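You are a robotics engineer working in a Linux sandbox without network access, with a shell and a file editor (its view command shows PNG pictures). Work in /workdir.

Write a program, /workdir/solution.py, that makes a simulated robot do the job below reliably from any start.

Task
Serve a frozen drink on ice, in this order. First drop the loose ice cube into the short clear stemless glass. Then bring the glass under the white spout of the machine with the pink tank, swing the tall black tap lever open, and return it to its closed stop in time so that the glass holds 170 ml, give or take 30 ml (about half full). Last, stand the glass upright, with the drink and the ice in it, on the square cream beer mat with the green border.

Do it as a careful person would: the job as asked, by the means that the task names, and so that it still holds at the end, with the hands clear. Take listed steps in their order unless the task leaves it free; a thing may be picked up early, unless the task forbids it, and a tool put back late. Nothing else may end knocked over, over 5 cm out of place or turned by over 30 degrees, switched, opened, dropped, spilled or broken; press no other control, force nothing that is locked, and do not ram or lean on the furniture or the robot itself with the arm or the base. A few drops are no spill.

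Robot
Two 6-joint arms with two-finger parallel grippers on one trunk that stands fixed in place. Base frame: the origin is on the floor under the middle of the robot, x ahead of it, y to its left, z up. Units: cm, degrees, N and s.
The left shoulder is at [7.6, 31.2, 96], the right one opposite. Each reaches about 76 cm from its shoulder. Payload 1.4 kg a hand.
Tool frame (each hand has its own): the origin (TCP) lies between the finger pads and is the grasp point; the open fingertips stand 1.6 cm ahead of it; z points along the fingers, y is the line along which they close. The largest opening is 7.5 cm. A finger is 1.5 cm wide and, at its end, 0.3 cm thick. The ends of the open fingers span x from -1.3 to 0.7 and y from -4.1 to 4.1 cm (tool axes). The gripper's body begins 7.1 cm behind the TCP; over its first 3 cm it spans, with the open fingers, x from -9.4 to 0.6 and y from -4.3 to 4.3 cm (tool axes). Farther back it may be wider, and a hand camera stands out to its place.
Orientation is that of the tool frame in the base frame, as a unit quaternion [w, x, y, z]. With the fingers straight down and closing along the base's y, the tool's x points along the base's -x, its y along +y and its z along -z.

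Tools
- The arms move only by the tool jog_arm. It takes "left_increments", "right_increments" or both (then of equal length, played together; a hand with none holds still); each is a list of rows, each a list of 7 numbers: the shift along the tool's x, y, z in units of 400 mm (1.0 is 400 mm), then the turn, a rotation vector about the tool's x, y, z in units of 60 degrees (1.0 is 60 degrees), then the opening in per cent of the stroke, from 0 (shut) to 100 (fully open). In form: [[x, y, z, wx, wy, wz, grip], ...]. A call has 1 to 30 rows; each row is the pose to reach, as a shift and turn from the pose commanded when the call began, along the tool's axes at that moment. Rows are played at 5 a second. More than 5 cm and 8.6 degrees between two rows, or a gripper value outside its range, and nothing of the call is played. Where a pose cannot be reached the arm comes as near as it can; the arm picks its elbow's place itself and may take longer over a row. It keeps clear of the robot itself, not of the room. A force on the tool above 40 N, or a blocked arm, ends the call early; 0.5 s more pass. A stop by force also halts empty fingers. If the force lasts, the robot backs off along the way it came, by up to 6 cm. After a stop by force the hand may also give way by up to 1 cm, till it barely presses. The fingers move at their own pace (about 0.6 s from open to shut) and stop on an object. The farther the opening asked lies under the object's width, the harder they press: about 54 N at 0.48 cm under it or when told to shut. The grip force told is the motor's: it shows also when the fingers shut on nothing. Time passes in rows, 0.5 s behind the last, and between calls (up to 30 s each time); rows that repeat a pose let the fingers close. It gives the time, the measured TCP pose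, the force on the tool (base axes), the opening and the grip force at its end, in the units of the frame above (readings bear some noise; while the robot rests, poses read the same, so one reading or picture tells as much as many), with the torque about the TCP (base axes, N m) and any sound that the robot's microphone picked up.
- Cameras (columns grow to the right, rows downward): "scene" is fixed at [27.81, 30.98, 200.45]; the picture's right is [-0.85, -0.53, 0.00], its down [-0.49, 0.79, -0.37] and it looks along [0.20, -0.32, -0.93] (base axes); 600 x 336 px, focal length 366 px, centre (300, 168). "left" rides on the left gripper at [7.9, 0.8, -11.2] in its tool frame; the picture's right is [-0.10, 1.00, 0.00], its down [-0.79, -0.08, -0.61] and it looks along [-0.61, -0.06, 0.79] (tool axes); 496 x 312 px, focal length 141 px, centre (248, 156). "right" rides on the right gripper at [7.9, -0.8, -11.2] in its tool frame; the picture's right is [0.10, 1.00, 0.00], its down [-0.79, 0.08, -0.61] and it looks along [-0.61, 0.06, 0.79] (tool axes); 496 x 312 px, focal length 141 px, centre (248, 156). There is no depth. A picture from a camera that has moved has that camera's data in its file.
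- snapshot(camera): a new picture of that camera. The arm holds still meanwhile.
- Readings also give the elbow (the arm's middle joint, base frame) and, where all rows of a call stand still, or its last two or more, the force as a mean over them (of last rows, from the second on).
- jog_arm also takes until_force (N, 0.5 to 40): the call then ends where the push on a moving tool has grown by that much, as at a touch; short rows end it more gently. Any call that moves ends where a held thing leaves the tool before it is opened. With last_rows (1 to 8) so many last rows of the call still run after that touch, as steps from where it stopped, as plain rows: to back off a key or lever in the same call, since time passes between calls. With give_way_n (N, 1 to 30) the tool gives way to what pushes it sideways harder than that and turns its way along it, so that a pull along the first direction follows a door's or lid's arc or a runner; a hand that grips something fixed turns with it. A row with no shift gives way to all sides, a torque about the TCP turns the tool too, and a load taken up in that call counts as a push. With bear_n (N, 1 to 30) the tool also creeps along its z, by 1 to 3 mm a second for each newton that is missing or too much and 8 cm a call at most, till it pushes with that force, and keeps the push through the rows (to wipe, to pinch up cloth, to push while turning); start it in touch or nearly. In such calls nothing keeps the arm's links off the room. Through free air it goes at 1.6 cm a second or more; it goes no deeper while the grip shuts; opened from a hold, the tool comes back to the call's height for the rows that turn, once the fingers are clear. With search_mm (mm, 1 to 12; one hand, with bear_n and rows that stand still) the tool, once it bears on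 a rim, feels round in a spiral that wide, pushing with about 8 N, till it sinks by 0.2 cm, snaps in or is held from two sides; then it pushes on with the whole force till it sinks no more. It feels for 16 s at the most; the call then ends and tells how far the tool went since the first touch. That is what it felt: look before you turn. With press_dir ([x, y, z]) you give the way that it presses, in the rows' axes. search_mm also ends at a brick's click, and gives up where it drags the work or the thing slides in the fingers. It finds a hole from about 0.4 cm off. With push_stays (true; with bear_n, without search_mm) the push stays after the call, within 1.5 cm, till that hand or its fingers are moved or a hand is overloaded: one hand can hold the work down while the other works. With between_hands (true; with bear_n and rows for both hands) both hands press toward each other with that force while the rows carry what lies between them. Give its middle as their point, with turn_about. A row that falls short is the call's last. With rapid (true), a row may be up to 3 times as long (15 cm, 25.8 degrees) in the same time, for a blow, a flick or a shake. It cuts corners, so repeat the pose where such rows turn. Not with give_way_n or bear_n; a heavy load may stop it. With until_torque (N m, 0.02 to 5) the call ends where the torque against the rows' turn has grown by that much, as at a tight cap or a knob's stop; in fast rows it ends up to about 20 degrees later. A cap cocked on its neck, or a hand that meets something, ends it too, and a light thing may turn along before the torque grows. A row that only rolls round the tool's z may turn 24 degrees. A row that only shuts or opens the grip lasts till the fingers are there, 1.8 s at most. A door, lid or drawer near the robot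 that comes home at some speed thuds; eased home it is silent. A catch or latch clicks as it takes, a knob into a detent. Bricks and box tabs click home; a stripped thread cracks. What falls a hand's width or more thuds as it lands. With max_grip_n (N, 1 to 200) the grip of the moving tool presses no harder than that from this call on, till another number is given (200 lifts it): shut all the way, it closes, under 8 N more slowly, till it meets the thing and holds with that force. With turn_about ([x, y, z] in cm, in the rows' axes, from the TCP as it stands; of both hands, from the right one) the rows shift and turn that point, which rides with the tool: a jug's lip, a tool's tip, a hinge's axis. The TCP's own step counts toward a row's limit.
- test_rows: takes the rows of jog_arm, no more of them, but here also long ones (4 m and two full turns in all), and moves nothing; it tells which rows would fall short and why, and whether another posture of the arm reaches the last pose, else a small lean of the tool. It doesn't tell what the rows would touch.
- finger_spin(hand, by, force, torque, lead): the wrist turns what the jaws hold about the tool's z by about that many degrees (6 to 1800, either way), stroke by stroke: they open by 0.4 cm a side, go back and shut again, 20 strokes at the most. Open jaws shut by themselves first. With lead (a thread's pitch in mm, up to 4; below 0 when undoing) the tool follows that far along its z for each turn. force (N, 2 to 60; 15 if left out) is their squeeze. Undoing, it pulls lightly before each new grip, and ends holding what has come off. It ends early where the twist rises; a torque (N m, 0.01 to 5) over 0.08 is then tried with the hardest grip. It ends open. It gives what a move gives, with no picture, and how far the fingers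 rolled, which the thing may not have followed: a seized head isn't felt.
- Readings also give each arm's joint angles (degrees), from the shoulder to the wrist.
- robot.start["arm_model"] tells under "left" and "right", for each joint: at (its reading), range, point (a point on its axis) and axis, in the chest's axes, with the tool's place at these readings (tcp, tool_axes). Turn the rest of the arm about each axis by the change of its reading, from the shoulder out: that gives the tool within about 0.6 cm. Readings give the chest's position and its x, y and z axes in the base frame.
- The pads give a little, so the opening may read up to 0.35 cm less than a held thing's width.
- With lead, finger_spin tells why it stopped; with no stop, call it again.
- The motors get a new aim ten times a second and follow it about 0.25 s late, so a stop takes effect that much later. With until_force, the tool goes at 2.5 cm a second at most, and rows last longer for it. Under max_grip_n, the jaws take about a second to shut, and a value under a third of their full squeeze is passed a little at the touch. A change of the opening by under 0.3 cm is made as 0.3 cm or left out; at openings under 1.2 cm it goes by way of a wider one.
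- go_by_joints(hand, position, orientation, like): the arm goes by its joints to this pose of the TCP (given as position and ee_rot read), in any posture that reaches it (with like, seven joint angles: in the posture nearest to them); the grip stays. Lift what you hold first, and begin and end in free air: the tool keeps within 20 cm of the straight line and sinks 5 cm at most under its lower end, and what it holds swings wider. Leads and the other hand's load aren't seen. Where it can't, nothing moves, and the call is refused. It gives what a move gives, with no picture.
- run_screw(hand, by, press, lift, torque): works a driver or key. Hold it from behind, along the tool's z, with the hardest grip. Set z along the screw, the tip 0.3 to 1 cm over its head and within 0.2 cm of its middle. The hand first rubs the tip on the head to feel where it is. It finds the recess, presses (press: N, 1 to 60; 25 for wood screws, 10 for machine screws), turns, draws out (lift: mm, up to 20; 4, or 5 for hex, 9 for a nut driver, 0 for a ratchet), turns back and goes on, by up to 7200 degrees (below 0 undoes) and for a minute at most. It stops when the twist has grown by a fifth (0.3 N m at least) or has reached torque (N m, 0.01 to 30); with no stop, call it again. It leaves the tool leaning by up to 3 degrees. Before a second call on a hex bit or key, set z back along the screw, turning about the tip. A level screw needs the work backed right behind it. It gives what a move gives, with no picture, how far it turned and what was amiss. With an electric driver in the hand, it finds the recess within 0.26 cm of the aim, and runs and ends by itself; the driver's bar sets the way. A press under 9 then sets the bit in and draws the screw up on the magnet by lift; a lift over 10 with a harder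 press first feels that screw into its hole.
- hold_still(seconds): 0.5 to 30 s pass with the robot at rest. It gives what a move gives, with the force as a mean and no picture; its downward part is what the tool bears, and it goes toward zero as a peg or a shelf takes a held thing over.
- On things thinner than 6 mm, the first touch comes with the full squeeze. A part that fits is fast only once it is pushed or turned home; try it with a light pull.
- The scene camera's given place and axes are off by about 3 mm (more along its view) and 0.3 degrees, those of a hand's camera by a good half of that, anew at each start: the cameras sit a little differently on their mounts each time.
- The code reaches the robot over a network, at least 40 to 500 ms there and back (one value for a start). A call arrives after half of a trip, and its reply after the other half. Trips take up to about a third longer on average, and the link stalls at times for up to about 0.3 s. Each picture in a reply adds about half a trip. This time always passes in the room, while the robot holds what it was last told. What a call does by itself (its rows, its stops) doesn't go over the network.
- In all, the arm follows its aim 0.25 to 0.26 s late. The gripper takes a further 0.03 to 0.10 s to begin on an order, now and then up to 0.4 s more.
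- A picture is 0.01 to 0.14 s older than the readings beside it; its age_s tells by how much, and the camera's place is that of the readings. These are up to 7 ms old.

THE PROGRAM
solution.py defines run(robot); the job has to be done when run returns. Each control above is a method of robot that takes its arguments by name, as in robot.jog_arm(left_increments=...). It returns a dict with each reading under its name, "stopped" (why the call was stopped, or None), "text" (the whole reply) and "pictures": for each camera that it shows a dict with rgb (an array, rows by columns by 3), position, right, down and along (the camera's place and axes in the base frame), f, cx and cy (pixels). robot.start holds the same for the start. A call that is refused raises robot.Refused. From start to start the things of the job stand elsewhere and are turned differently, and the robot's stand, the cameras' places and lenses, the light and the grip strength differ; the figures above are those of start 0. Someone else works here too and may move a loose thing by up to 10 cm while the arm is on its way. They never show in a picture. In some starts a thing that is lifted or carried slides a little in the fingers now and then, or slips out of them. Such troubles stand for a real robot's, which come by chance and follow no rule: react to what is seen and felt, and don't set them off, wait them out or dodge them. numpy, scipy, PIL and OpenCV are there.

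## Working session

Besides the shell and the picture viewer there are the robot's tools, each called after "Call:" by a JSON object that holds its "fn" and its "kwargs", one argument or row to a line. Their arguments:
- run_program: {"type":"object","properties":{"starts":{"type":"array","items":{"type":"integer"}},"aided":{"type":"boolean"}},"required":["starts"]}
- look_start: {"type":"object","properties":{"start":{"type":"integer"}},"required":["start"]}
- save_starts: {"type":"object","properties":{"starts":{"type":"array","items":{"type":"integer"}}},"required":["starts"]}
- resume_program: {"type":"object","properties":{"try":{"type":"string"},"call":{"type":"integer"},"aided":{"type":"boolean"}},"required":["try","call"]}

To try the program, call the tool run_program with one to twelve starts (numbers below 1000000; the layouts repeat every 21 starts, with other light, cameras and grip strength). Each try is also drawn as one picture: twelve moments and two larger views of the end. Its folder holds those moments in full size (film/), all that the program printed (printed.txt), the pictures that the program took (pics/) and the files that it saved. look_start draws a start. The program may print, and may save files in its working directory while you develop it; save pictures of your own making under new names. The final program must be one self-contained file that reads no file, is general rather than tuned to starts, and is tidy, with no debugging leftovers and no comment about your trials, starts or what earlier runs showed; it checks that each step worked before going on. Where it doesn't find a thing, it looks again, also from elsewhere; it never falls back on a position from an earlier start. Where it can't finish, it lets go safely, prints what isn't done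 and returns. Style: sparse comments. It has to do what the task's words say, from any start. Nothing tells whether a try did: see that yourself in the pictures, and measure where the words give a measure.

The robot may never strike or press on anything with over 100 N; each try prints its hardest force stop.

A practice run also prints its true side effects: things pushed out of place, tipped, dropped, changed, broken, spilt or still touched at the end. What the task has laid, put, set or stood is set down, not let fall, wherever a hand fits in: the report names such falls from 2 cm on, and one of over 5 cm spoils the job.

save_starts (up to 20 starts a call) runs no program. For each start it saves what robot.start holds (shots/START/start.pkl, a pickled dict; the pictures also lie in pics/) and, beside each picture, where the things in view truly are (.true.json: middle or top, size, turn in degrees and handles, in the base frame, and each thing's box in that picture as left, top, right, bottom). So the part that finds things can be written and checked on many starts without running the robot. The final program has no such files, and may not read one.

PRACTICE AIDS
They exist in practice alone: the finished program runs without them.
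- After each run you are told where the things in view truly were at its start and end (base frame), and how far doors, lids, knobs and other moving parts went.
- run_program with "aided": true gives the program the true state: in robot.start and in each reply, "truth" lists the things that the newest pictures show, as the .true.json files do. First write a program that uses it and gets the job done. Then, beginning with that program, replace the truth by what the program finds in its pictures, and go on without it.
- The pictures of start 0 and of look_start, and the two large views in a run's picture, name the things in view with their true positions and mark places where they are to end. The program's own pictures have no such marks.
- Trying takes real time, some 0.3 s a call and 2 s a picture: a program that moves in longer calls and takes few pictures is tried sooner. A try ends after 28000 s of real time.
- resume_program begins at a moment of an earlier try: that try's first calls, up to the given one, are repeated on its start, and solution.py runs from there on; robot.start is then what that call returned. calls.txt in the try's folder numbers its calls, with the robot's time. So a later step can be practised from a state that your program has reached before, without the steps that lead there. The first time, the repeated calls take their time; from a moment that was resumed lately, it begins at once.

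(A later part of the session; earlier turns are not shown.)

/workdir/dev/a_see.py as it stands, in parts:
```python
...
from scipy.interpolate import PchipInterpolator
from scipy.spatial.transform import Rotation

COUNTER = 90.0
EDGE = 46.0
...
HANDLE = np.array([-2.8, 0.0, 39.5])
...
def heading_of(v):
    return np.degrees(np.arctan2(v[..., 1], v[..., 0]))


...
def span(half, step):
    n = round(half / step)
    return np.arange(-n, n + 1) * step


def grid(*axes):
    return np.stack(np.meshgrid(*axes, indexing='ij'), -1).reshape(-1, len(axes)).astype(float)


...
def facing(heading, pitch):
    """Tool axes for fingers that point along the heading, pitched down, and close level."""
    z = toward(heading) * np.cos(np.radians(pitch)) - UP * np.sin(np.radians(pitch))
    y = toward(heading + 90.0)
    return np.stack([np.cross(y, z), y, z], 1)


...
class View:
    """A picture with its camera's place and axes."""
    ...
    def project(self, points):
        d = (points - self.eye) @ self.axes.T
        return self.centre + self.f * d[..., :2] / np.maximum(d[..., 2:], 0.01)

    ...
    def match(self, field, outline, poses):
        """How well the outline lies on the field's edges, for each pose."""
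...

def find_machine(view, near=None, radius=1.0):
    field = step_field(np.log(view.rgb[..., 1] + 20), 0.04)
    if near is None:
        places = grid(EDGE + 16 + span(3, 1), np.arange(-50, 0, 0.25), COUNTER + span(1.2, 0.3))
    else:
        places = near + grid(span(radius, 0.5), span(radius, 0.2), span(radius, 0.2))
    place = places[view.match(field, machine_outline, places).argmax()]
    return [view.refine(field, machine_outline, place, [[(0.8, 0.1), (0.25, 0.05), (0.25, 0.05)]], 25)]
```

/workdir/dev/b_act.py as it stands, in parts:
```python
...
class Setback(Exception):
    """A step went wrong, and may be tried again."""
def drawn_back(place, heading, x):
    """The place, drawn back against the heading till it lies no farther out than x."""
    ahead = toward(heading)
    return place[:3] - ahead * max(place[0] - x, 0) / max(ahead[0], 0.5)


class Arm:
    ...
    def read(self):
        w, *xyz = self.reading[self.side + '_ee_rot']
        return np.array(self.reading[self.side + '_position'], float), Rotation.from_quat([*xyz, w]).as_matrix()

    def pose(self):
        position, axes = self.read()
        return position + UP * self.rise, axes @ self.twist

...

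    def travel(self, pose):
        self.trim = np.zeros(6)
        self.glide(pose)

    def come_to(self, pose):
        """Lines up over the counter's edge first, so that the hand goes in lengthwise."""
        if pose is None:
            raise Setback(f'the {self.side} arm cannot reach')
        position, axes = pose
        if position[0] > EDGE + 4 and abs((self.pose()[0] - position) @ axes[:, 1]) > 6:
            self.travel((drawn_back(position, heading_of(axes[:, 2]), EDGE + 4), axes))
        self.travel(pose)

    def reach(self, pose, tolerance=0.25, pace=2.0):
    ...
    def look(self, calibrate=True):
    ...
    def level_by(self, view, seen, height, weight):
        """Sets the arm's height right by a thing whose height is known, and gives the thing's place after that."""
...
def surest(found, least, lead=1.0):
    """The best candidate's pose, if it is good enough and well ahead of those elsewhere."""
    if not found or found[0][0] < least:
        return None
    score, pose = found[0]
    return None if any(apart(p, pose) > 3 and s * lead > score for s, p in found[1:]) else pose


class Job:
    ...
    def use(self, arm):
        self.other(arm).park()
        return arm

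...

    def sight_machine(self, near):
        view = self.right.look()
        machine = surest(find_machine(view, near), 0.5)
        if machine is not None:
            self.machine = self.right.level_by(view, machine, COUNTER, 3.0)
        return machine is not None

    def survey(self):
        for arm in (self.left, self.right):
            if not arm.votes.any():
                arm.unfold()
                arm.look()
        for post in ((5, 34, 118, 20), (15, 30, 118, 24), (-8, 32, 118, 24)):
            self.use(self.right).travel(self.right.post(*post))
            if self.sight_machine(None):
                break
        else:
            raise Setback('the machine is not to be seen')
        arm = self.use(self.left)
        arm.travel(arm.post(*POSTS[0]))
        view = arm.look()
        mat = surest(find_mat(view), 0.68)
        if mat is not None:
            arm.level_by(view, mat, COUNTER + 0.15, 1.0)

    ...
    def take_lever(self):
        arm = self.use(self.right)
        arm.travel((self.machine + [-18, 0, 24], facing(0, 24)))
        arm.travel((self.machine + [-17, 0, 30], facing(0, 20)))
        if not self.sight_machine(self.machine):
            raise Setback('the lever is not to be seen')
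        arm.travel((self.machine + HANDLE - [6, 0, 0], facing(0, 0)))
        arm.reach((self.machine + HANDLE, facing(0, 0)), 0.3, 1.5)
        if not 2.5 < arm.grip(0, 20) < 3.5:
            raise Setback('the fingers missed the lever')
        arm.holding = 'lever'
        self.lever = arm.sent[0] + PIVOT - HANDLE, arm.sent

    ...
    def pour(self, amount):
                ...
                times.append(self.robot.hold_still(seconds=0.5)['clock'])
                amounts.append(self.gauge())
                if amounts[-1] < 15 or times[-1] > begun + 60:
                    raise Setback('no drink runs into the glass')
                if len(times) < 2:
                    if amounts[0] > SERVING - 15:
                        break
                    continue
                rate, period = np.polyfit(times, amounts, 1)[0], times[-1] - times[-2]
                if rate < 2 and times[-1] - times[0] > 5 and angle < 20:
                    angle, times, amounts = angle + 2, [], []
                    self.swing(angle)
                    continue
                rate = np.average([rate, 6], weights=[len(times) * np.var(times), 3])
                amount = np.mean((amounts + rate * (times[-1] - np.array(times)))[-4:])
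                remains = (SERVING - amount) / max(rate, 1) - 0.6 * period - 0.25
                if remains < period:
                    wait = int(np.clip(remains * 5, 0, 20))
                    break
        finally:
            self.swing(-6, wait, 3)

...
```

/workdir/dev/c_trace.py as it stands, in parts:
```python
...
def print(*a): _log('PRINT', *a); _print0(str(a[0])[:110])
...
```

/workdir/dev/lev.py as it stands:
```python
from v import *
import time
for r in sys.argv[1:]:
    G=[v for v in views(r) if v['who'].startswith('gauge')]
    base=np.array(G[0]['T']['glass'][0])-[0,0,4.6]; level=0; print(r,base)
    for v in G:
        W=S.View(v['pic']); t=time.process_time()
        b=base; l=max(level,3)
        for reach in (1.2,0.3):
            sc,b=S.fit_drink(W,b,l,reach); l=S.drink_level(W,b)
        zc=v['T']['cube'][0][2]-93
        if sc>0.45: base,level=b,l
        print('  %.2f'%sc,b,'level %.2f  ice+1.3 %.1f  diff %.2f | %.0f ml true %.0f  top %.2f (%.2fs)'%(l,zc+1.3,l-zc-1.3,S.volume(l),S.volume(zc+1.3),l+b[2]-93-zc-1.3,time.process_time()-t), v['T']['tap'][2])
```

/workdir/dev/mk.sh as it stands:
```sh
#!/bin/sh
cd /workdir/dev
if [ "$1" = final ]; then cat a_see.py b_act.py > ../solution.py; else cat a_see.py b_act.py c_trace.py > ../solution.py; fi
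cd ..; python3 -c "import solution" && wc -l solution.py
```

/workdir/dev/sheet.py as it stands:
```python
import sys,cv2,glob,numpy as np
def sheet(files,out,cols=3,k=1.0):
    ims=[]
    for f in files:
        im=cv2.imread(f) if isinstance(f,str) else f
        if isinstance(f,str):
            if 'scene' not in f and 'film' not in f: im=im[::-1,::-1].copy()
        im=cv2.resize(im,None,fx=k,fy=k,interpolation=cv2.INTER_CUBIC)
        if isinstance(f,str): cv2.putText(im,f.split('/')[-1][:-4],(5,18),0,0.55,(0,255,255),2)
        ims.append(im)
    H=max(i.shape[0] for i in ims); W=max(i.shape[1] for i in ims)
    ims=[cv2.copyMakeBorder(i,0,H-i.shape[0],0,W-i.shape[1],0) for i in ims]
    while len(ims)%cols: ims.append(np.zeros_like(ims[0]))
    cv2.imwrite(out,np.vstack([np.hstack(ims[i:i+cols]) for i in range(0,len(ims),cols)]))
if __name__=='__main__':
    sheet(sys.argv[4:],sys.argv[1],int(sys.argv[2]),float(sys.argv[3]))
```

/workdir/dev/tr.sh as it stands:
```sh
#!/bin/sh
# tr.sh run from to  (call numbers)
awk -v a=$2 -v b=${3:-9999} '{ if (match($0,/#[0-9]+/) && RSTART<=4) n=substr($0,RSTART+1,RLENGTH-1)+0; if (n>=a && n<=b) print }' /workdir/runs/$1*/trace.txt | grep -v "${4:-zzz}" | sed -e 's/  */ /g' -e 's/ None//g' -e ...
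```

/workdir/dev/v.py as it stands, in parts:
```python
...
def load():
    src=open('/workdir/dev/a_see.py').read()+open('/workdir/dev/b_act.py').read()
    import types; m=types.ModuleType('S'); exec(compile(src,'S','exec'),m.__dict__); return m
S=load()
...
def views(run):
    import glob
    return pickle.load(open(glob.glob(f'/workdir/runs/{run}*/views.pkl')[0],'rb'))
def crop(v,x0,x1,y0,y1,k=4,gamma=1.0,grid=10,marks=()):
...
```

```bash
cd /workdir/dev && cat > gv.py <<'EOF'
from v import *
from sheet import sheet
run=sys.argv[1]
G=[v for v in views(run) if v['who'].startswith('gauge')]
ims=[]
for v in G[:18]:
    W=S.View(v['pic']); b=np.array(v['T']['glass'][0]); u,w=W.project(b).astype(int)
    im=crop(v,u-28,u+28,w-30,w+30,k=4,grid=0)[::-1,::-1].copy()
    ims.append(im)
sheet(ims,'/workdir/out/gv.png',6)
EOF
python3 gv.py 016_start1; python3 lev.py 016_start1
```

```text
016_start1 [ 61. -33.  93.]
  0.06 [ 57.75 -30.39  92.51] level 0.00  ice+1.3 3.0  diff -3.00 | 0 ml true 72  top -3.49 (0.06s) -0.0
  0.77 [ 59.56 -32.94  93.79] level 3.03  ice+1.3 3.3  diff -0.27 | 73 ml true 85  top 0.52 (0.06s) 5.5
  0.76 [ 59.54 -32.83  93.8 ] level 3.18  ice+1.3 3.5  diff -0.32 | 80 ml true 94  top 0.48 (0.06s) 5.4
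  0.77 [ 59.72 -33.05  93.71] level 3.38  ice+1.3 3.8  diff -0.42 | 89 ml true 107  top 0.29 (0.06s) 5.4
  0.78 [ 59.91 -33.22  93.67] level 3.98  ice+1.3 3.9  diff 0.08 | 115 ml true 112  top 0.74 (0.06s) 5.4
  0.75 [ 59.91 -33.22  93.67] level 3.95  ice+1.3 4.1  diff -0.15 | 114 ml true 121  top 0.52 (0.06s) 5.4
  0.77 [ 60.03 -33.37  93.64] level 4.16  ice+1.3 4.2  diff -0.04 | 123 ml true 125  top 0.59 (0.06s) 5.4
  0.78 [ 59.88 -33.18  93.73] level 4.33  ice+1.3 4.4  diff -0.07 | 131 ml true 134  top 0.65 (0.07s) 5.4
  0.78 [ 60.02 -33.44  93.58] level 4.12  ice+1.3 4.5  diff -0.38 | 122 ml true 139  top 0.20 (0.07s) 5.4
  0.77 [ 60.09 -33.44  93.57] level 6.21  ice+1.3 4.7  diff 1.51 | 212 ml true 148  top 2.08 (0.07s) 5.4
  0.77 [ 59.63 -32.87  93.74] level 4.74  ice+1.3 4.9  diff -0.16 | 150 ml true 156  top 0.58 (0.07s) -0.0
  0.76 [ 59.48 -32.68  93.83] level 4.61  ice+1.3 5.0  diff -0.39 | 143 ml true 161  top 0.44 (0.07s) 5.0
  0.78 [ 59.64 -32.88  93.79] level 5.12  ice+1.3 5.2  diff -0.08 | 166 ml true 170  top 0.71 (0.07s) 5.0
  0.77 [ 59.61 -32.84  93.8 ] level 5.00  ice+1.3 5.3  diff -0.30 | 161 ml true 174  top 0.50 (0.06s) -0.0
  0.78 [ 59.46 -32.65  93.88] level 4.69  ice+1.3 5.3  diff -0.61 | 147 ml true 174  top 0.28 (0.06s) -0.0
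```

View /workdir/out/gv.png

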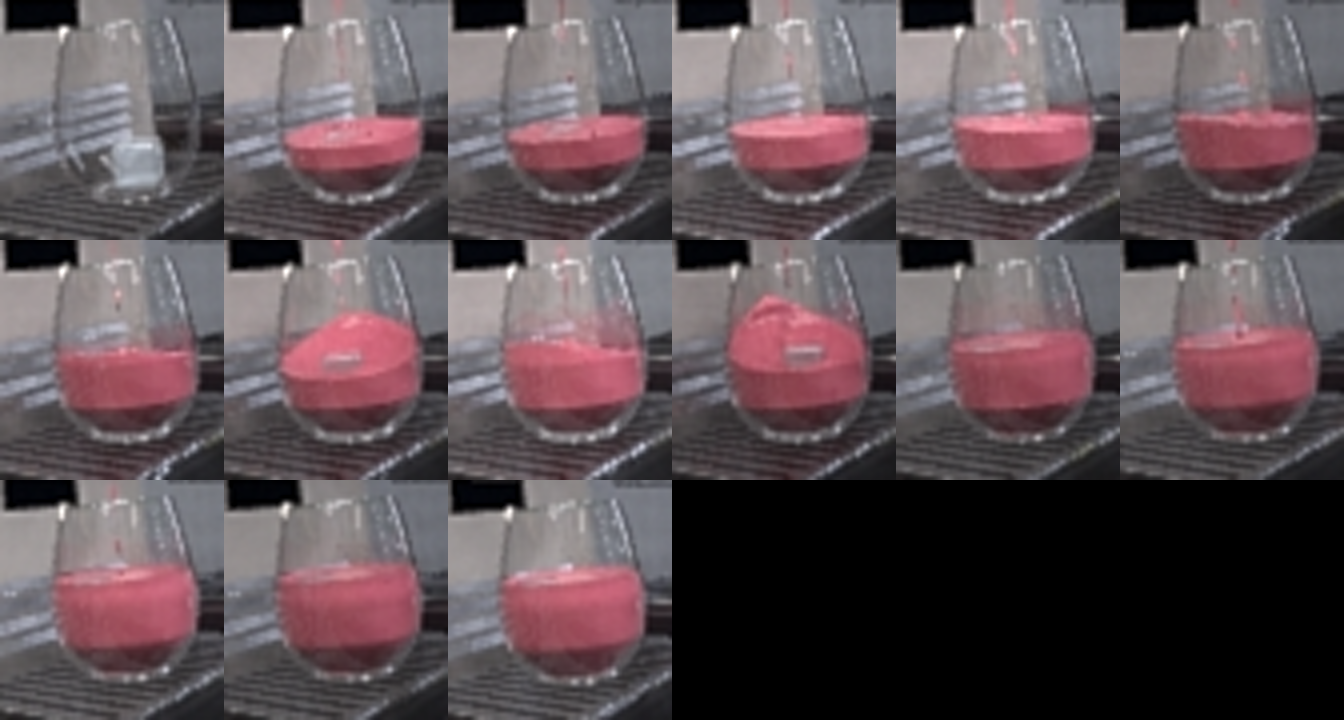

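```bash
cd /workdir && ls runs/016_start1 runs/016_start1/pics | head -20; ls runs/016_start1/pics | tail -4; python3 - <<'EOF'
import json,glob
f=sorted(glob.glob('/workdir/runs/016_start1/pics/*.true.json'))
print(len(f))
if f:
    d=json.load(open(f[-1]))
    t=d['things'] if isinstance(d,dict) and 'things' in d else d
    for x in t:
        if 'glass' in x['name'] or 'ice' in x['name']: print(x)
EOF
cat runs/016_start1/printed.txt | tail; tail -3 runs/016_start1/calls.txt
```

```text
runs/016_start1:
calls.txt
film
film.png
pics
printed.txt
solution.py
trace.txt
views.pkl

runs/016_start1/pics:
000_left.json
000_left.png
000_right.json
000_right.png
000_scene.json
000_scene.png
006_left.json
006_left.png
012_right.json
197_right.json
197_right.png
219_right.json
219_right.png
0
Served about 147 ml on ice.
182 331.3 s snapshot
183 334.1 s jog_arm
184 338.1 s jog_arm
```

```bash
cd /workdir && cat dev/fitd.py | head -30; ls runs; grep -l -i "ml" runs/*/printed.txt | head; dev/tr.sh 016_start2 108 999 'TRUE cube\|snap\| look ' | head -80
```

```text
from v import *
from scipy.optimize import minimize
from scipy.interpolate import PchipInterpolator as P
F=[]
for r in ('014','015_start2','015_start3'):
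    for v in views(r):
        T=v['T']; g=np.array(T['glass'][0]); zc=T['cube'][0][2]-(g[2]-4.6)
        if zc>4.3 and abs(T['cube'][0][0]-g[0])<3 and (v['who'].startswith('gauge<fill') or v['who'].startswith('sight_glass') or v['who'].startswith('hover')):
            W=S.View(v['pic']); sc,b=S.fit_drink(W,g-[0,0,4.6],5.8,1.2)
            if sc>0.6: F.append([W,S.step_field(S.pinkness(W),12.0),b,g-[0,0,4.6],v['who'][:12],zc+1.3])
print(len(F))
Z=np.array([0.4,1.2,2.2,3.1,4,5,6,9.2]); R=np.array([1.7,2.5,3.38,3.67,3.8,3.75,3.58,2.95])
def sc(R,refit=False):
    S.DRINK_RADIUS=P(Z,R); t=0
    for f in F:
        if refit: s,f[2]=f[0].refine(f[1],S.drink_outline(5.9),f[2],[[(0.4,0.1),(0.06,0.03),(0.12,0.03)]],3)
        else: s=f[0].match(f[1],S.drink_outline(5.9),f[2][None])[0]
        t+=s
    return t/len(F)
for it in range(6):
    sc(R,True)
    for i in (0,1,2,3,5,6):
        c=R[i]+np.arange(-.12,.121,.02); ss=[]
        for x in c: Q=R.copy(); Q[i]=x; ss.append(sc(Q))
        R[i]=c[np.argmax(ss)]
    print(R,sc(R))
for f in F: print(f[4],f[2]-f[3],'level %.2f'%(S.drink_level(f[0],f[2])-f[5]))
002_start1
004_start2
005_start2
006_start2
007_start2
008_start2
009_start42
009_start43
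009_start44
009_start45
009_start46
009_start47
009_start48
009_start49
009_start50
009_start51
009_start52
009_start53
010_start47
011_start47
012_start47
012_start51
013_start2
014_start2
015_start1
015_start2
015_start3
016_start1
016_start2
runs/014_start2/printed.txt
runs/015_start2/printed.txt
runs/015_start3/printed.txt
runs/016_start1/printed.txt
runs/016_start2/printed.txt
 gauge [ 62.6 -28.23 93.87] 175 ml level 5.32 true 175
#110 t213 r [ 60.4 -28.8 129.2] [ 0. 6.7 -0. ] trim [ 0.2 -0.1 -0.1 -0.1 0.4 0. ] w 7.49 F [3.5, 0.1, 2.8] grip<leave_lever<fill
#111 t215 r [ 48.4 -28.8 127.4] [0.3 4.1 0.1] trim [ 0.2 -0.1 -0.1 -0.1 0.4 0. ] w 7.49 F [2.2, -0.3, 4.1] leave_lever<fill
 gauge [ 62.54 -28.24 93.93] 170 ml level 5.20 true 175
#114 t223 r [ 37.2 -33.2 111.4] [-6.1 49. -0.1] w 7.49 F [0.3, 1.7, 1.4] travel<park<use<locate<locate_mat
#115 t225 l [ 46.2 -12. 103.2] [-46.8 29.3 0.2] w 7.49 F [7.9, -7.5, 2.8] travel<withdraw<locate<locate_mat
#116 t230 l [ 42.7 16.5 114.7] [-19.9 45.3 -0.2] w 7.49 F [0.0, -1.4, -2.1] travel<locate<locate_mat
 find_mat 0.83 [ 61.65 14.41 90.29 -32.5 ] | 0.46 [ 59.46 13.38 91.53 -33.5 ] (0.6s)
#119 t234 l [ 42.6 16.6 114.9] [-20. 44.9 -0.1] w 7.49 F [-4.8, 1.2, -6.2] travel<free_spot<move_aside
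#122 t239 l [ 36.9 33.1 111. ] [ 6.2 50.1 -0.2] w 7.49 F [0.7, -1.6, 1.1] travel<park<use<sight_glass<move_aside
#123 t242 r [ 50.4 -28.9 109.6] [ 1.4 27.6 -0.1] w 7.49 F [-1.4, -0.3, 1.0] travel<come_to<sight_glass<move_aside
 find_drink 0.82 [ 61.35 -28.47 93.38] | 0.60 [ 62.7 -28.16 93.22] (0.1s)
#126 t247 r [ 57.2 -28.7 104.2] [ 1.4 22. 0. ] w 7.49 F [-5.4, -0.8, -1.1] travel<come_to<hover<take_glass<move_aside
 refine 0.78 [ 61.33 -28.54 93.18]
#129 t251 r [ 60.8 -28.6 102.3] [ 1.4 21.9 0.1] trim [ 0. 0. -0.5 0. 0. 0. ] w 7.49 F [-3.7, -0.4, -1.4] reach<take_glass<move_aside
#130 t253 r [ 61.5 -28.6 103.1] [ 1.4 20.5 0.1] trim [ 0.5 0.1 0.1 -0.1 -0.8 0.1] w 7.49 F [-6.5, 0.0, -1.6] reach<take_glass<move_aside
#131 t255 r [ 61.7 -28.6 101. ] [ 1.5 19.8 -0. ] trim [ 0.5 0.1 -0.4 -0.1 -0.8 0.1] w 7.49 F [0.5, 0.1, 2.5] reach<take_glass<move_aside
#132 t256 r [ 61.6 -28.5 100.7] [ 1.7 20.5 -0.1] trim [ 0.1 0.2 -0.6 -0.1 0.3 0.1] w 7.49 F [-1.4, -0.3, 0.2] reach<take_glass<move_aside
#133 t257 r [ 61.4 -28.5 100.4] [ 1.6 21.3 -0.1] trim [-0.1 0.2 -0.5 0. 0.8 -0.1] w 7.49 F [0.9, -0.4, -0.1] reach<take_glass<move_aside
#134 t259 r [ 61.3 -28.5 100.3] [ 1.6 21.7 -0. ] trim [-0.1 0.1 -0.2 0.2 0.5 -0.1] w 7.49 F [0.5, -0.2, -0.1] reach<take_glass<move_aside
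#135 t260 r [ 61.3 -28.5 100.3] [ 1.5 21.6 0. ] trim [-0.1 0.1 0.3 0.2 -0.2 -0.2] w 7.49 F [-3.3, -0.7, -2.0] reach<take_glass<move_aside
 TRUE glass [62.3, -28.6, 97.6] 0
#136 t262 r [ 61.3 -28.5 100.4] [ 1.4 21.5 0.2] trim [-0.1 0.1 0.3 0.2 -0.2 -0.2] w 7.17 F [0.9, 0.6, -0.1] grip<take_glass<move_aside
 TRUE glass [62.4, -28.5, 98.9] 2
#137 t264 r [ 61.4 -28.4 102. ] [ 1.1 22.9 0.3] trim [-0.1 0.1 0.8 0.2 -0.2 -0.2] w 7.07 F [4.3, -0.6, -4.1] reach<carry<move_aside
 TRUE glass [59.4, -28.6, 99.9] 2
#138 t266 r [ 58.5 -28.6 102.9] [ 1.4 22.7 0.2] trim [0. 0. 0.9 0. 0. 0. ] w 7.07 F [5.0, -0.1, -1.9] reach<carry<move_aside
 TRUE glass [58.9, -13.6, 99.0] 2
#139 t271 r [ 57.9 -13.7 102. ] [17.5 22.3 0.2] trim [ 0. 0. -0.3 0. 0. 0. ] w 7.07 F [-7.2, -2.8, -4.4] reach<carry<move_aside
 TRUE glass [59.0, -13.5, 96.6] 2
#140 t273 r [ 58. -13.5 99.6] [17.6 21.6 0.1] trim [ 0. 0. -0.5 0. 0. 0. ] w 7.07 F [2.3, 0.6, 0.6] reach<carry<move_aside
 TRUE glass [53.5, -0.2, 96.5] 2
#141 t277 r [52.5 -0.3 99.6] [32.4 21.9 -0. ] trim [ 0. 0. -0. 0. 0. 0.] w 7.07 F [-3.6, -2.6, -4.2] reach<carry<move_aside
#142 t279 r [52.5 -0.3 99.6] [32.4 21.9 -0. ] w 7.07 F [-4.1, -2.7, -3.4] reach<carry<move_aside
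 TRUE glass [53.7, 0.1, 94.7] 2
#143 t281 r [52.6 -0. 97.8] [32.6 21.3 -0. ] w 7.07 F [0.9, 0.4, -1.2] set_down<move_aside
 TRUE glass [53.7, 0.2, 94.7] 2
#144 t284 r [52.6 -0. 97.6] [32.6 20.3 -0. ] w 7.07 F [-0.1, 0.1, 1.6] set_down<move_aside
 TRUE glass [53.8, 0.1, 94.6] 0
#145 t287 r [52.7 -0.1 97.6] [32.5 20.3 0. ] w 7.49 F [0.9, 0.2, 0.5] grip<set_down<move_aside
#146 t289 r [ 52.3 -0.4 100. ] [32.6 21.3 0. ] w 7.49 F [-3.1, -2.7, -3.5] set_down<move_aside
#147 t291 r [ 47.8 -3.1 102. ] [32.6 20.3 -0. ] w 7.49 F [4.3, 2.0, 0.8] set_down<move_aside
#148 t295 r [ 36.8 -33.2 110.7] [-5.9 49.5 -0. ] w 7.49 F [-2.3, 0.2, -3.1] travel<park<use<locate<locate_mat
#149 t298 l [ 42.6 16.8 115. ] [-19.9 44.6 0.1] w 7.49 F [-3.2, 2.2, -3.5] travel<locate<locate_mat
 find_mat 0.83 [ 61.57 14.23 90.28 -32.5 ] | 0.56 [ 63.43 13.44 89.37 -32. ] (0.6s)
#152 t304 l [ 44.1 5.7 108.5] [-32.5 39.7 0. ] w 7.49 F [1.0, -0.3, 3.8] travel<come_to<sight_glass
 find_drink 0.82 [54.13 0.3 90.43] | 0.63 [54.89 -0.34 91.38] (0.1s)
#155 t309 l [ 52.4 1.1 102.6] [-31.9 37.5 0.2] w 7.49 F [-5.0, 2.5, -1.0] travel<come_to<hover<take_glass
 refine 0.80 [54.19 0.5 90.42]
#158 t314 l [54. 0.2 99. ] [-31.7 25.7 0.3] trim [ 0. 0. -0.5 0. 0. 0. ] w 7.49 F [7.2, -5.3, 0.8] reach<take_glass
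#159 t315 l [54.1 0.6 99.4] [-31.5 25.6 -0. ] trim [ 0.1 0.2 0.5 -0.5 -0.4 0.2] w 7.49 F [1.3, -0.6, -1.4] reach<take_glass
#160 t317 l [ 54.2 0.5 100.2] [-31.6 24.9 -0. ] trim [ 0.2 0.1 1.2 -0.8 -0.9 0.1] w 7.49 F [3.8, -1.9, -0.8] reach<take_glass
#161 t319 l [54.3 0.5 98.3] [-31.6 23.2 -0.1] trim [ 0.2 0.1 -0.5 -0.8 -0.9 0.1] w 7.49 F [-0.2, -1.2, 3.1] reach<take_glass
#162 t320 l [54. 0.4 97.7] [-31.6 24.2 -0.1] trim [ 0.1 0.1 -0.8 0.1 0.4 0.2] w 7.49 F [-0.8, 0.6, 0.0] reach<take_glass
#163 t322 l [54.2 0.5 97.7] [-31.5 25.2 -0.2] trim [ 0.2 0.2 -0.6 0.6 0.9 0.2] w 7.49 F [-2.2, 1.3, -0.9] reach<take_glass
 TRUE glass [53.8, 0.2, 94.6] 0
#164 t324 l [54.2 0.5 97.7] [-31.5 25.7 -0.1] trim [ 0.2 0.2 -0.6 0.6 0.9 0.2] w 7.23 F [-3.9, 2.8, 0.3] grip<take_glass
 TRUE glass [53.8, 0.2, 96.2] 2
#165 t326 l [54.2 0.5 99.5] [-31.5 27.8 -0.2] trim [0.2 0.2 0.8 0.6 0.9 0.2] w 7.23 F [-1.5, 2.0, -6.6] reach<carry
 TRUE glass [54.0, 0.1, 96.5] 0
#166 t328 l [54.4 0.4 99.8] [-31.4 25.5 -0.1] trim [ 0.1 0.1 1. -0.6 -1.3 0.2] w 7.23 F [4.6, -3.2, -1.9] reach<carry
 TRUE glass [61.2, 13.9, 96.5] 0
#167 t332 l [61.4 14.1 99.7] [-16.2 25.5 0. ] trim [ 0. 0. -0.1 0. 0. 0. ] w 7.23 F [-3.4, 0.2, -3.1] reach<carry
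 TRUE glass [61.2, 13.9, 96.6] 1
#168 t333 l [61.4 14.1 99.7] [-16.1 25.4 0.1] w 7.23 F [-5.6, 2.4, -4.5] reach<carry
 TRUE glass [61.4, 13.9, 94.8] 1
#169 t336 l [61.6 14.1 97.9] [-16.1 25. -0. ] w 7.23 F [0.6, -1.2, -0.1] set_down
 TRUE glass [61.5, 13.9, 94.8] 0
 TRUE mat [61.0, 14.2, 90.1] 0
#170 t339 l [61.7 14. 97.8] [-16.1 24.4 0.1] w 7.23 F [-2.0, 0.2, 2.2] set_down
 TRUE glass [61.5, 13.8, 94.8] 0
#171 t341 l [61.7 14. 97.8] [-16.1 24.4 0.1] w 7.49 F [-0.2, 0.1, 1.1] grip<set_down
#172 t343 l [ 61.2 14.1 100. ] [-16.2 25.5 0.1] w 7.49 F [-1.5, 0.9, -2.3] set_down
#173 t344 l [ 56.1 15.5 101.8] [-16.2 25.1 0.2] w 7.49 F [7.8, -1.6, 0.7] set_down
#174 t346 l [ 52. 16.8 108.2] [-15.9 39.4 0.2] w 7.49 F [-5.7, 1.3, -3.5] travel<come_to<sight_glass
 find_drink 0.83 [61.75 13.9 90.4 ] | 0.68 [62.33 13.7 90.69] (0.1s)
 find_mat 0.61 [ 61.86 14.16 89.82 -31. ] (0.5s)
#177 t352 l [ 46.2 18.6 108. ] [-15.8 39.4 -0.4] w 7.49 F [5.1, -1.6, 4.4] travel<withdraw<park<make_safe
#178 t354 l [ 36.9 33.2 110.6] [ 6. 50.5 0.1] w 7.49 F [-0.2, -0.9, -2.4] travel<park<make_safe
PRINT Served about 170 ml on ice.
```

```bash
cd /workdir && cat > solution.py <<'EOF'
import numpy as np
def run(robot):
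    g = 0
    up = np.array([-np.cos(np.radians(21)), 0, -np.sin(np.radians(21))])
    robot.jog_arm(right_increments=[[*(up * 8 * k / 10 / 40), 0, 0, 0, g] for k in range(1, 11)])
    for _ in range(2):
        robot.jog_arm(right_increments=[[0, 0, 0, 0, 0, 70 * k / 20 / 60, g] for k in range(1, 21)])
    robot.hold_still(seconds=10)
EOF
sed -n 140,142p runs/016_start2/calls.txt
```

```text
140 272.9 s jog_arm
141 277.2 s jog_arm
142 278.6 s jog_arm
```

Call:
{"fn": "resume_program", "kwargs": {
  "try": "016_start2",
  "call": 141,
  "aided": true
}}

```text
start 2: the program ran to its end; ended at 300 s after 4 calls; force stops 0; side effects: juice glass tipped; spilled 173 ml or g; juice glass is still touched; something was spilt; picture: runs/017_start2/film.png
truly, at the start (base frame, cm): ice cube middle [50.9, 15.0, 91.2], turned 158.0 degrees; juice glass middle [49.6, -3.6, 94.6], turned -113.0 degrees; beer mat middle [60.9, 14.2, 90.1], turned 58.0 degrees; wine valve stopper middle [48.4, 33.0, 91.5], turned 90.0 degrees; finished riesling bottle middle [55.0, 45.0, 105.1], turned -90.0 degrees; frozen drink machine stir switch middle [66.3, -21.5, 109.4], turned to -20.0 degrees (shut -20.0, open 20.0); lid middle [55.0, 45.0, 119.5], turned -90.0 degrees; tongs middle [55.5, 65.3, 91.5], turned 100.0 degrees; mixer cabinet left door middle [48.9, 28.7, 47.0], turned to 0.0 degrees (shut 0.0, open 100.0); frozen drink tap middle [59.2, -29.0, 126.5], turned to -0.0 degrees (shut 0.0, open 35.0)
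truly, at the end (base frame, cm): ice cube middle [53.5, 2.9, 106.4], turned 43.0 degrees; juice glass middle [53.9, 2.6, 108.2], turned -179.0 degrees; beer mat middle [60.9, 14.2, 90.1], turned 58.0 degrees; wine valve stopper middle [48.4, 33.0, 91.5], turned 90.0 degrees; finished riesling bottle middle [55.0, 45.0, 105.1], turned -90.0 degrees; lid middle [55.0, 45.0, 119.5], turned -90.0 degrees; frozen drink machine stir switch middle [66.3, -21.5, 109.4], turned to -20.0 degrees (shut -20.0, open 20.0); soda carbonator head middle [75.8, -3.0, 120.9], slid to 0.12 (shut 0.0, open 4.0); soda carbonator middle [80.2, -3.0, 108.0], turned -90.0 degrees; frozen drink tap middle [59.2, -29.0, 126.5], turned to -0.0 degrees (shut 0.0, open 35.0); soda carbonator gas button middle [83.6, -3.0, 126.2], slid to -0.0 (shut 0.0, open 0.3); glass froster frost button middle [74.4, 41.0, 115.2], slid to -0.0 (shut 0.0, open 0.3); tongs middle [55.5, 65.3, 91.5], turned 100.0 degrees; frozen drink machine middle [77.0, -29.0, 117.3], turned -90.0 degrees; wine vacuum pump head middle [85.4, 18.0, 130.2], slid to 0.02 (shut 0.0, open 4.0); wine vacuum pump middle [88.8, 18.0, 111.0], turned -90.0 degrees
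truly, parts that move: frozen drink machine stir switch turns from -20 (shut) to 20 (open) degrees: -20 at the start, -20 to -20 on the way, -20 at the end; mixer cabinet left door turns from 0 (shut) to 100 (open) degrees: 0 at the start, 0 to 0 on the way, 0 at the end; frozen drink tap turns from 0 (shut) to 35 (open) degrees: -0 at the start, -0 to 30.8 on the way, -0 at the end; glass froster frost button slides from 0 (shut) to 3 (open) mm: -0 at the start, -0 to -0 on the way, -0 at the end; soda carbonator head slides from 0 (shut) to 40 (open) mm: 1.2 at the start, 1.2 to 1.2 on the way, 1.2 at the end; wine vacuum pump head slides from 0 (shut) to 40 (open) mm: 0.2 at the start, 0.2 to 0.2 on the way, 0.2 at the end; soda carbonator gas button slides from 0 (shut) to 3 (open) mm: -0 at the start, -0 to -0 on the way, -0 at the end
```

```bash
cd /workdir && python3 - <<'EOF'
p='dev/b_act.py'; s=open(p).read()
s=s.replace("""                rate, period = np.polyfit(times, amounts, 1)[0], times[-1] - times[-2]
""","""                rate, period = theilslopes(amounts, times)[0], times[-1] - times[-2]
""")
s=s.replace("""amount = np.mean((amounts + rate * (times[-1] - np.array(times)))[-4:])""","""amount = np.median((amounts + rate * (times[-1] - np.array(times)))[-5:])""")
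s=s.replace("""        else:
            raise Setback('the machine is not to be seen')
        arm = self.use(self.left)
""","""        else:
            raise Setback('the machine is not to be seen')
        self.face_machine()
        arm = self.use(self.left)
""")
s=s.replace("""    def sight_machine(self, near):
        view = self.right.look()
        machine = surest(find_machine(view, near), 0.5)
        if machine is not None:
            self.machine = self.right.level_by(view, machine, COUNTER, 3.0)
        return machine is not None
""","""    def sight_machine(self, near):
        view = self.right.look()
        machine = surest(find_machine(view, near), 0.5)
        if machine is not None:
            self.machine = self.right.level_by(view, machine, COUNTER, 1.0 if near is None else 3.0)
        return machine is not None

    def face_machine(self):
        self.use(self.right).travel((self.machine + [-17, 0, 30], facing(0, 20)))
        if not self.sight_machine(self.machine):
            raise Setback('the lever is not to be seen')
""")
s=s.replace("""        arm.travel((self.machine + [-17, 0, 30], facing(0, 20)))
        if not self.sight_machine(self.machine):
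            raise Setback('the lever is not to be seen')
        arm.travel((self.machine + HANDLE - [6""","""        self.face_machine()
        arm.travel((self.machine + HANDLE - [6""")
s=s.replace("""    def travel(self, pose):
        self.trim = np.zeros(6)
""","""    def travel(self, pose):
        if pose is None:
            raise Setback(f'the {self.side} arm cannot reach')
        self.trim = np.zeros(6)
""")
s=s.replace("""        if pose is None:
            raise Setback(f'the {self.side} arm cannot reach')
        position, axes = pose
        if position[0] > EDGE + 4 and abs((self.pose()[0] - position) @ axes[:, 1]) > 6:
            self.travel((drawn_back(position, heading_of(axes[:, 2]), EDGE + 4), axes))
        self.travel(pose)
""","""        if pose is not None:
            position, axes = pose
            if position[0] > EDGE + 4 and abs((self.pose()[0] - position) @ axes[:, 1]) > 6:
                self.travel((drawn_back(position, heading_of(axes[:, 2]), EDGE + 4), axes))
        self.travel(pose)
""")
open(p,'w').write(s)
p='dev/a_see.py'; s=open(p).read()
s=s.replace("from scipy.spatial.transform import Rotation\n","from scipy.spatial.transform import Rotation\nfrom scipy.stats import theilslopes\n")
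s=s.replace("def find_machine(view, near=None, radius=1.0):","def find_machine(view, near=None, radius=2.0):")
s=s.replace("near + grid(span(radius, 0.5), span(radius, 0.2), span(radius, 0.2))","near + grid(span(radius, 0.5), span(radius, 0.2), span(1.2, 0.2))")
open(p,'w').write(s)
EOF
sh dev/mk.sh; cat > dev/sum.py <<'EOF'
import sys,re,glob
for r in sorted(sum([glob.glob(f'/workdir/runs/{a}*') for a in sys.argv[1:]],[])):
    try: L=open(r+'/trace.txt').read().split('\n')
    except: continue
    n=0; out=[]; g=[]; tilt=0; last={}
    for l in L:
        m=re.match(r' *#(\d+)',l)
        if m: n=int(m.group(1))
        if 'PRINT' in l or 'STOPPED' in l or 'SOUND' in l: out.append(f'  #{n} '+l.strip()[:110])
        m=re.search(r'gauge .*\] (\d+) ml .*true (-?\d+)',l)
        if m: g.append(f'{m.group(1)}/{m.group(2)}')
        m=re.search(r'TRUE (\w+) \[(.*?)\] (\S+)',l)
        if m:
            k=m.group(1); p=[float(x) for x in m.group(2).split(',')]
            if k=='glass' and m.group(3)!='None': tilt=max(tilt,float(m.group(3)))
            last[k]=p
        if 'take_lever' in l and 'glass' in last and 'tap' in last and 'grip' in l: out.append('  under spout off %.1f %.1f'%(last['glass'][0]-62,last['glass'][1]-last['tap'][1]))
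    print(r.split('/')[-1],'tilt max',tilt,'gauge',' '.join(g[1:2]+['..']+g[-4:]), 'mat off %.1f %.1f'%(last['glass'][0]-last['mat'][0],last['glass'][1]-last['mat'][1]) if 'mat' in last else '')
    print('\n'.join(out))
EOF
python3 dev/sum.py 016
```

```text
1164 solution.py
016_start1 tilt max 3.0 gauge 70/79 .. 140/150 163/158 159/162 147/162 mat off 0.8 0.2
  under spout off -1.0 1.0
  #184 PRINT Served about 147 ml on ice.
016_start2 tilt max 2.0 gauge 89/96 .. 151/154 162/162 175/175 170/175 mat off 0.5 -0.4
  under spout off 0.2 0.3
  #178 PRINT Served about 170 ml on ice.
```

Call:
{"fn": "run_program", "kwargs": {
  "starts": [3,4,5,6],
  "aided": true
}}

```text
start 3: the program ran to its end; ended at 349 s after 172 calls; force stops 0; side effects: none; picture: runs/018_start3/film.png
truly, at the start (base frame, cm): ice cube middle [48.5, 15.5, 91.2], turned -65.0 degrees; juice glass middle [49.6, 3.8, 94.6], turned 86.0 degrees; beer mat middle [64.8, 1.0, 90.1], turned 44.0 degrees; wine valve stopper middle [56.0, 37.4, 91.5], turned 90.0 degrees; wine valve stopper middle [66.0, 37.4, 91.5], turned 90.0 degrees; finished riesling bottle middle [55.0, 55.0, 105.1], turned -90.0 degrees; frozen drink machine stir switch middle [66.3, -11.5, 109.4], turned to -20.0 degrees (shut -20.0, open 20.0); cup cabinet top drawer middle [63.5, -55.0, 69.2], slid to 0.0 (shut 0.0, open 38.0); lid middle [55.0, 55.0, 119.5], turned -90.0 degrees; mixer cabinet left door middle [48.9, 38.7, 47.0], turned to 0.0 degrees (shut 0.0, open 100.0); frozen drink tap middle [59.2, -19.0, 126.5], turned to -0.0 degrees (shut 0.0, open 35.0)
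truly, at the end (base frame, cm): juice glass middle [66.1, 1.5, 94.8], turned 77.0 degrees; beer mat middle [65.1, 1.1, 90.1], turned 44.0 degrees; lid middle [55.0, 55.0, 119.5], turned -90.0 degrees; frozen drink machine chill switch middle [66.3, -26.5, 109.4], turned to -20.0 degrees (shut -20.0, open 20.0); frozen drink tap middle [59.2, -19.0, 126.5], turned to -0.0 degrees (shut 0.0, open 35.0); wine dispenser red wine button middle [67.3, -45.5, 113.8], slid to -0.0 (shut 0.0, open 0.3); wine valve stopper middle [66.0, 37.4, 91.5], turned 90.0 degrees; frozen drink machine stir switch middle [66.3, -11.5, 109.4], turned to -20.0 degrees (shut -20.0, open 20.0); wine dispenser size dial middle [66.2, -62.0, 118.5], turned to 60.0 degrees (shut 0.0, open 120.0)
truly, parts that move: frozen drink machine stir switch turns from -20 (shut) to 20 (open) degrees: -20 at the start, -20 to -20 on the way, -20 at the end; cup cabinet top drawer slides from 0 (shut) to 380 (open) mm: 0 at the start, 0 to 0 on the way, 0 at the end; mixer cabinet left door turns from 0 (shut) to 100 (open) degrees: 0 at the start, 0 to 0 on the way, 0 at the end; frozen drink tap turns from 0 (shut) to 35 (open) degrees: -0 at the start, -0 to 31.2 on the way, -0 at the end; frozen drink machine chill switch turns from -20 (shut) to 20 (open) degrees: -20 at the start, -20 to -20 on the way, -20 at the end; wine dispenser red wine button slides from 0 (shut) to 3 (open) mm: -0 at the start, -0 to -0 on the way, -0 at the end; wine dispenser size dial turns from 0 (shut) to 120 (open) degrees: 60 at the start, 60 to 60 on the way, 60 at the end; soda carbonator head slides from 0 (shut) to 40 (open) mm: 1.2 at the start, 1.2 to 1.2 on the way, 1.2 at the end
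Setback: the glass is not on the mat
Served about 170 ml on ice.

start 4: the program ran to its end; ended at 365 s after 172 calls; force stops 0; side effects: none; picture: runs/018_start4/film.png
truly, at the start (base frame, cm): ice cube middle [62.6, 27.1, 91.2], turned 142.0 degrees; juice glass middle [55.1, 15.5, 94.6], turned -145.0 degrees; beer mat middle [69.4, 18.1, 90.1], turned 105.0 degrees; wine valve stopper middle [60.1, 43.0, 91.5], turned 90.0 degrees; finished riesling bottle middle [55.0, 55.0, 105.1], turned -90.0 degrees; wine valve stopper middle [70.1, 43.0, 91.5], turned 90.0 degrees; frozen drink machine chill switch middle [66.3, -26.5, 109.4], turned to -20.0 degrees (shut -20.0, open 20.0); frozen drink machine stir switch middle [66.3, -11.5, 109.4], turned to -20.0 degrees (shut -20.0, open 20.0); cup cabinet top drawer middle [63.5, -55.0, 69.2], slid to 0.0 (shut 0.0, open 38.0); lid middle [55.0, 55.0, 119.5], turned -90.0 degrees; mixer cabinet left door middle [48.9, 38.7, 47.0], turned to 0.0 degrees (shut 0.0, open 100.0); frozen drink tap middle [59.2, -19.0, 126.5], turned to -0.0 degrees (shut 0.0, open 35.0)
truly, at the end (base frame, cm): juice glass middle [70.2, 18.0, 94.8], turned -134.0 degrees; beer mat middle [69.8, 18.0, 90.1], turned 105.0 degrees; lid middle [55.0, 55.0, 119.5], turned -90.0 degrees; finished riesling bottle middle [55.0, 55.0, 105.1], turned -90.0 degrees; frozen drink machine chill switch middle [66.3, -26.5, 109.4], turned to -20.0 degrees (shut -20.0, open 20.0); frozen drink tap middle [59.2, -19.0, 126.5], turned to -0.0 degrees (shut 0.0, open 35.0); wine dispenser red wine button middle [67.3, -45.5, 113.8], slid to -0.0 (shut 0.0, open 0.3); frozen drink machine stir switch middle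 [66.3, -11.5, 109.4], turned to -20.0 degrees (shut -20.0, open 20.0); wine valve stopper middle [70.1, 43.0, 91.5], turned 90.0 degrees
truly, parts that move: frozen drink machine chill switch turns from -20 (shut) to 20 (open) degrees: -20 at the start, -20 to -20 on the way, -20 at the end; frozen drink machine stir switch turns from -20 (shut) to 20 (open) degrees: -20 at the start, -20 to -20 on the way, -20 at the end; cup cabinet top drawer slides from 0 (shut) to 380 (open) mm: 0 at the start, 0 to 0 on the way, 0 at the end; mixer cabinet left door turns from 0 (shut) to 100 (open) degrees: 0 at the start, 0 to 0 on the way, 0 at the end; frozen drink tap turns from 0 (shut) to 35 (open) degrees: -0 at the start, -0 to 29.7 on the way, -0 at the end; wine dispenser red wine button slides from 0 (shut) to 3 (open) mm: -0 at the start, -0 to -0 on the way, -0 at the end; wine dispenser size dial turns from 0 (shut) to 120 (open) degrees: 60 at the start, 60 to 60 on the way, 60 at the end; glass froster frost button slides from 0 (shut) to 3 (open) mm: -0 at the start, -0 to -0 on the way, -0 at the end
Served about 160 ml on ice.

start 5: the program ran to its end; ended at 293 s after 166 calls; force stops 0; side effects: none; picture: runs/018_start5/film.png
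truly, at the start (base frame, cm): ice cube middle [62.7, 31.4, 91.2], turned -81.0 degrees; juice glass middle [65.2, -4.3, 94.6], turned 149.0 degrees; beer mat middle [57.5, 22.4, 90.1], turned -73.0 degrees; wine valve stopper middle [56.0, 41.1, 91.5], turned 90.0 degrees; finished riesling bottle middle [55.0, 50.0, 105.1], turned -90.0 degrees; wine valve stopper middle [66.0, 41.1, 91.5], turned 90.0 degrees; frozen drink machine chill switch middle [66.3, -31.5, 109.4], turned to -20.0 degrees (shut -20.0, open 20.0); frozen drink machine stir switch middle [66.3, -16.5, 109.4], turned to -20.0 degrees (shut -20.0, open 20.0); lid middle [55.0, 50.0, 119.5], turned -90.0 degrees; wine dispenser red wine button middle [67.3, -50.5, 113.8], slid to -0.0 (shut 0.0, open 0.3); tongs middle [55.5, 70.3, 91.5], turned 100.0 degrees; cup cabinet top drawer middle [63.5, -60.0, 69.2], slid to 0.0 (shut 0.0, open 38.0); frozen drink tap middle [59.2, -24.0, 126.5], turned to -0.0 degrees (shut 0.0, open 35.0); mixer cabinet left door middle [48.9, 33.7, 47.0], turned to 0.0 degrees (shut 0.0, open 100.0)
truly, at the end (base frame, cm): ice cube middle [62.0, -23.4, 94.7], turned 163.0 degrees; juice glass middle [62.0, -23.8, 97.6], turned 129.0 degrees; beer mat middle [57.5, 22.4, 90.1], turned -73.0 degrees; lid middle [55.0, 50.0, 119.5], turned -90.0 degrees; finished riesling bottle middle [55.0, 50.0, 105.1], turned -90.0 degrees; wine valve stopper middle [56.0, 41.1, 91.5], turned 90.0 degrees; frozen drink tap middle [59.2, -24.0, 126.5], turned to -0.0 degrees (shut 0.0, open 35.0); frozen drink machine chill switch middle [66.3, -31.5, 109.4], turned to -20.0 degrees (shut -20.0, open 20.0); frozen drink machine stir switch middle [66.3, -16.5, 109.4],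 turned to -20.0 degrees (shut -20.0, open 20.0); wine dispenser red wine button middle [67.3, -50.5, 113.8], slid to -0.0 (shut 0.0, open 0.3); wine valve stopper middle [66.0, 41.1, 91.5], turned 90.0 degrees
truly, parts that move: frozen drink machine chill switch turns from -20 (shut) to 20 (open) degrees: -20 at the start, -20 to -20 on the way, -20 at the end; frozen drink machine stir switch turns from -20 (shut) to 20 (open) degrees: -20 at the start, -20 to -20 on the way, -20 at the end; wine dispenser red wine button slides from 0 (shut) to 3 (open) mm: -0 at the start, -0 to -0 on the way, -0 at the end; cup cabinet top drawer slides from 0 (shut) to 380 (open) mm: 0 at the start, 0 to 0 on the way, 0 at the end; frozen drink tap turns from 0 (shut) to 35 (open) degrees: -0 at the start, -0 to -0 on the way, -0 at the end; mixer cabinet left door turns from 0 (shut) to 100 (open) degrees: 0 at the start, 0 to 0 on the way, 0 at the end; soda carbonator head slides from 0 (shut) to 40 (open) mm: 1.2 at the start, 1.2 to 1.2 on the way, 1.2 at the end; wine vacuum pump head slides from 0 (shut) to 40 (open) mm: 0.2 at the start, 0.2 to 0.2 on the way, 0.2 at the end
Setback: the glass is not where it was
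Setback: the glass is not where it was
Setback: the glass is not where it was
Setback: the glass is not where it was
Setback: the glass is not where it was
Setback: the glass is not where it was
Not done: bring the glass under the spout, fill the glass, stand the glass on the mat

start 6: the program ran to its end; ended at 312 s after 172 calls; force stops 0; side effects: none; picture: runs/018_start6/film.png
truly, at the start (base frame, cm): ice cube middle [54.1, 10.6, 91.2], turned 45.0 degrees; juice glass middle [54.8, 3.1, 94.6], turned -91.0 degrees; beer mat middle [67.7, 10.6, 90.1], turned -89.0 degrees; wine valve stopper middle [56.0, 28.4, 91.5], turned 90.0 degrees; finished riesling bottle middle [55.0, 45.0, 105.1], turned -90.0 degrees; wine valve stopper middle [66.0, 28.4, 91.5], turned 90.0 degrees; lid middle [55.0, 45.0, 119.5], turned -90.0 degrees; tongs middle [55.5, 65.3, 91.5], turned 100.0 degrees; mixer cabinet left door middle [48.9, 28.7, 47.0], turned to 0.0 degrees (shut 0.0, open 100.0); frozen drink tap middle [59.2, -29.0, 126.5], turned to -0.0 degrees (shut 0.0, open 35.0)
truly, at the end (base frame, cm): juice glass middle [68.3, 10.0, 94.8], turned -76.0 degrees; beer mat middle [67.9, 10.5, 90.1], turned -89.0 degrees; finished riesling bottle middle [55.0, 45.0, 105.1], turned -90.0 degrees; lid middle [55.0, 45.0, 119.5], turned -90.0 degrees; wine valve stopper middle [56.0, 28.4, 91.5], turned 90.0 degrees; frozen drink tap middle [59.2, -29.0, 126.5], turned to -0.0 degrees (shut 0.0, open 35.0); frozen drink machine chill switch middle [66.3, -36.5, 109.4], turned to -20.0 degrees (shut -20.0, open 20.0); frozen drink machine stir switch middle [66.3, -21.5, 109.4], turned to -20.0 degrees (shut -20.0, open 20.0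); wine valve stopper middle [66.0, 28.4, 91.5], turned 90.0 degrees; wine dispenser red wine button middle [67.3, -55.5, 113.8], slid to -0.0 (shut 0.0, open 0.3); tongs middle [55.5, 65.3, 91.5], turned 100.0 degrees
truly, parts that move: mixer cabinet left door turns from 0 (shut) to 100 (open) degrees: 0 at the start, 0 to 0 on the way, 0 at the end; frozen drink tap turns from 0 (shut) to 35 (open) degrees: -0 at the start, -0 to 35 on the way, -0 at the end; frozen drink machine chill switch turns from -20 (shut) to 20 (open) degrees: -20 at the start, -20 to -20 on the way, -20 at the end; frozen drink machine stir switch turns from -20 (shut) to 20 (open) degrees: -20 at the start, -20 to -20 on the way, -20 at the end; wine dispenser red wine button slides from 0 (shut) to 3 (open) mm: -0 at the start, -0 to -0 on the way, -0 at the end; soda carbonator head slides from 0 (shut) to 40 (open) mm: 1.2 at the start, 1.2 to 1.2 on the way, 1.2 at the end; glass froster frost button slides from 0 (shut) to 3 (open) mm: -0 at the start, -0 to -0 on the way, -0 at the end; wine vacuum pump head slides from 0 (shut) to 40 (open) mm: 0.2 at the start, 0.2 to 0.2 on the way, 0.2 at the end
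Served about 160 ml on ice.
```

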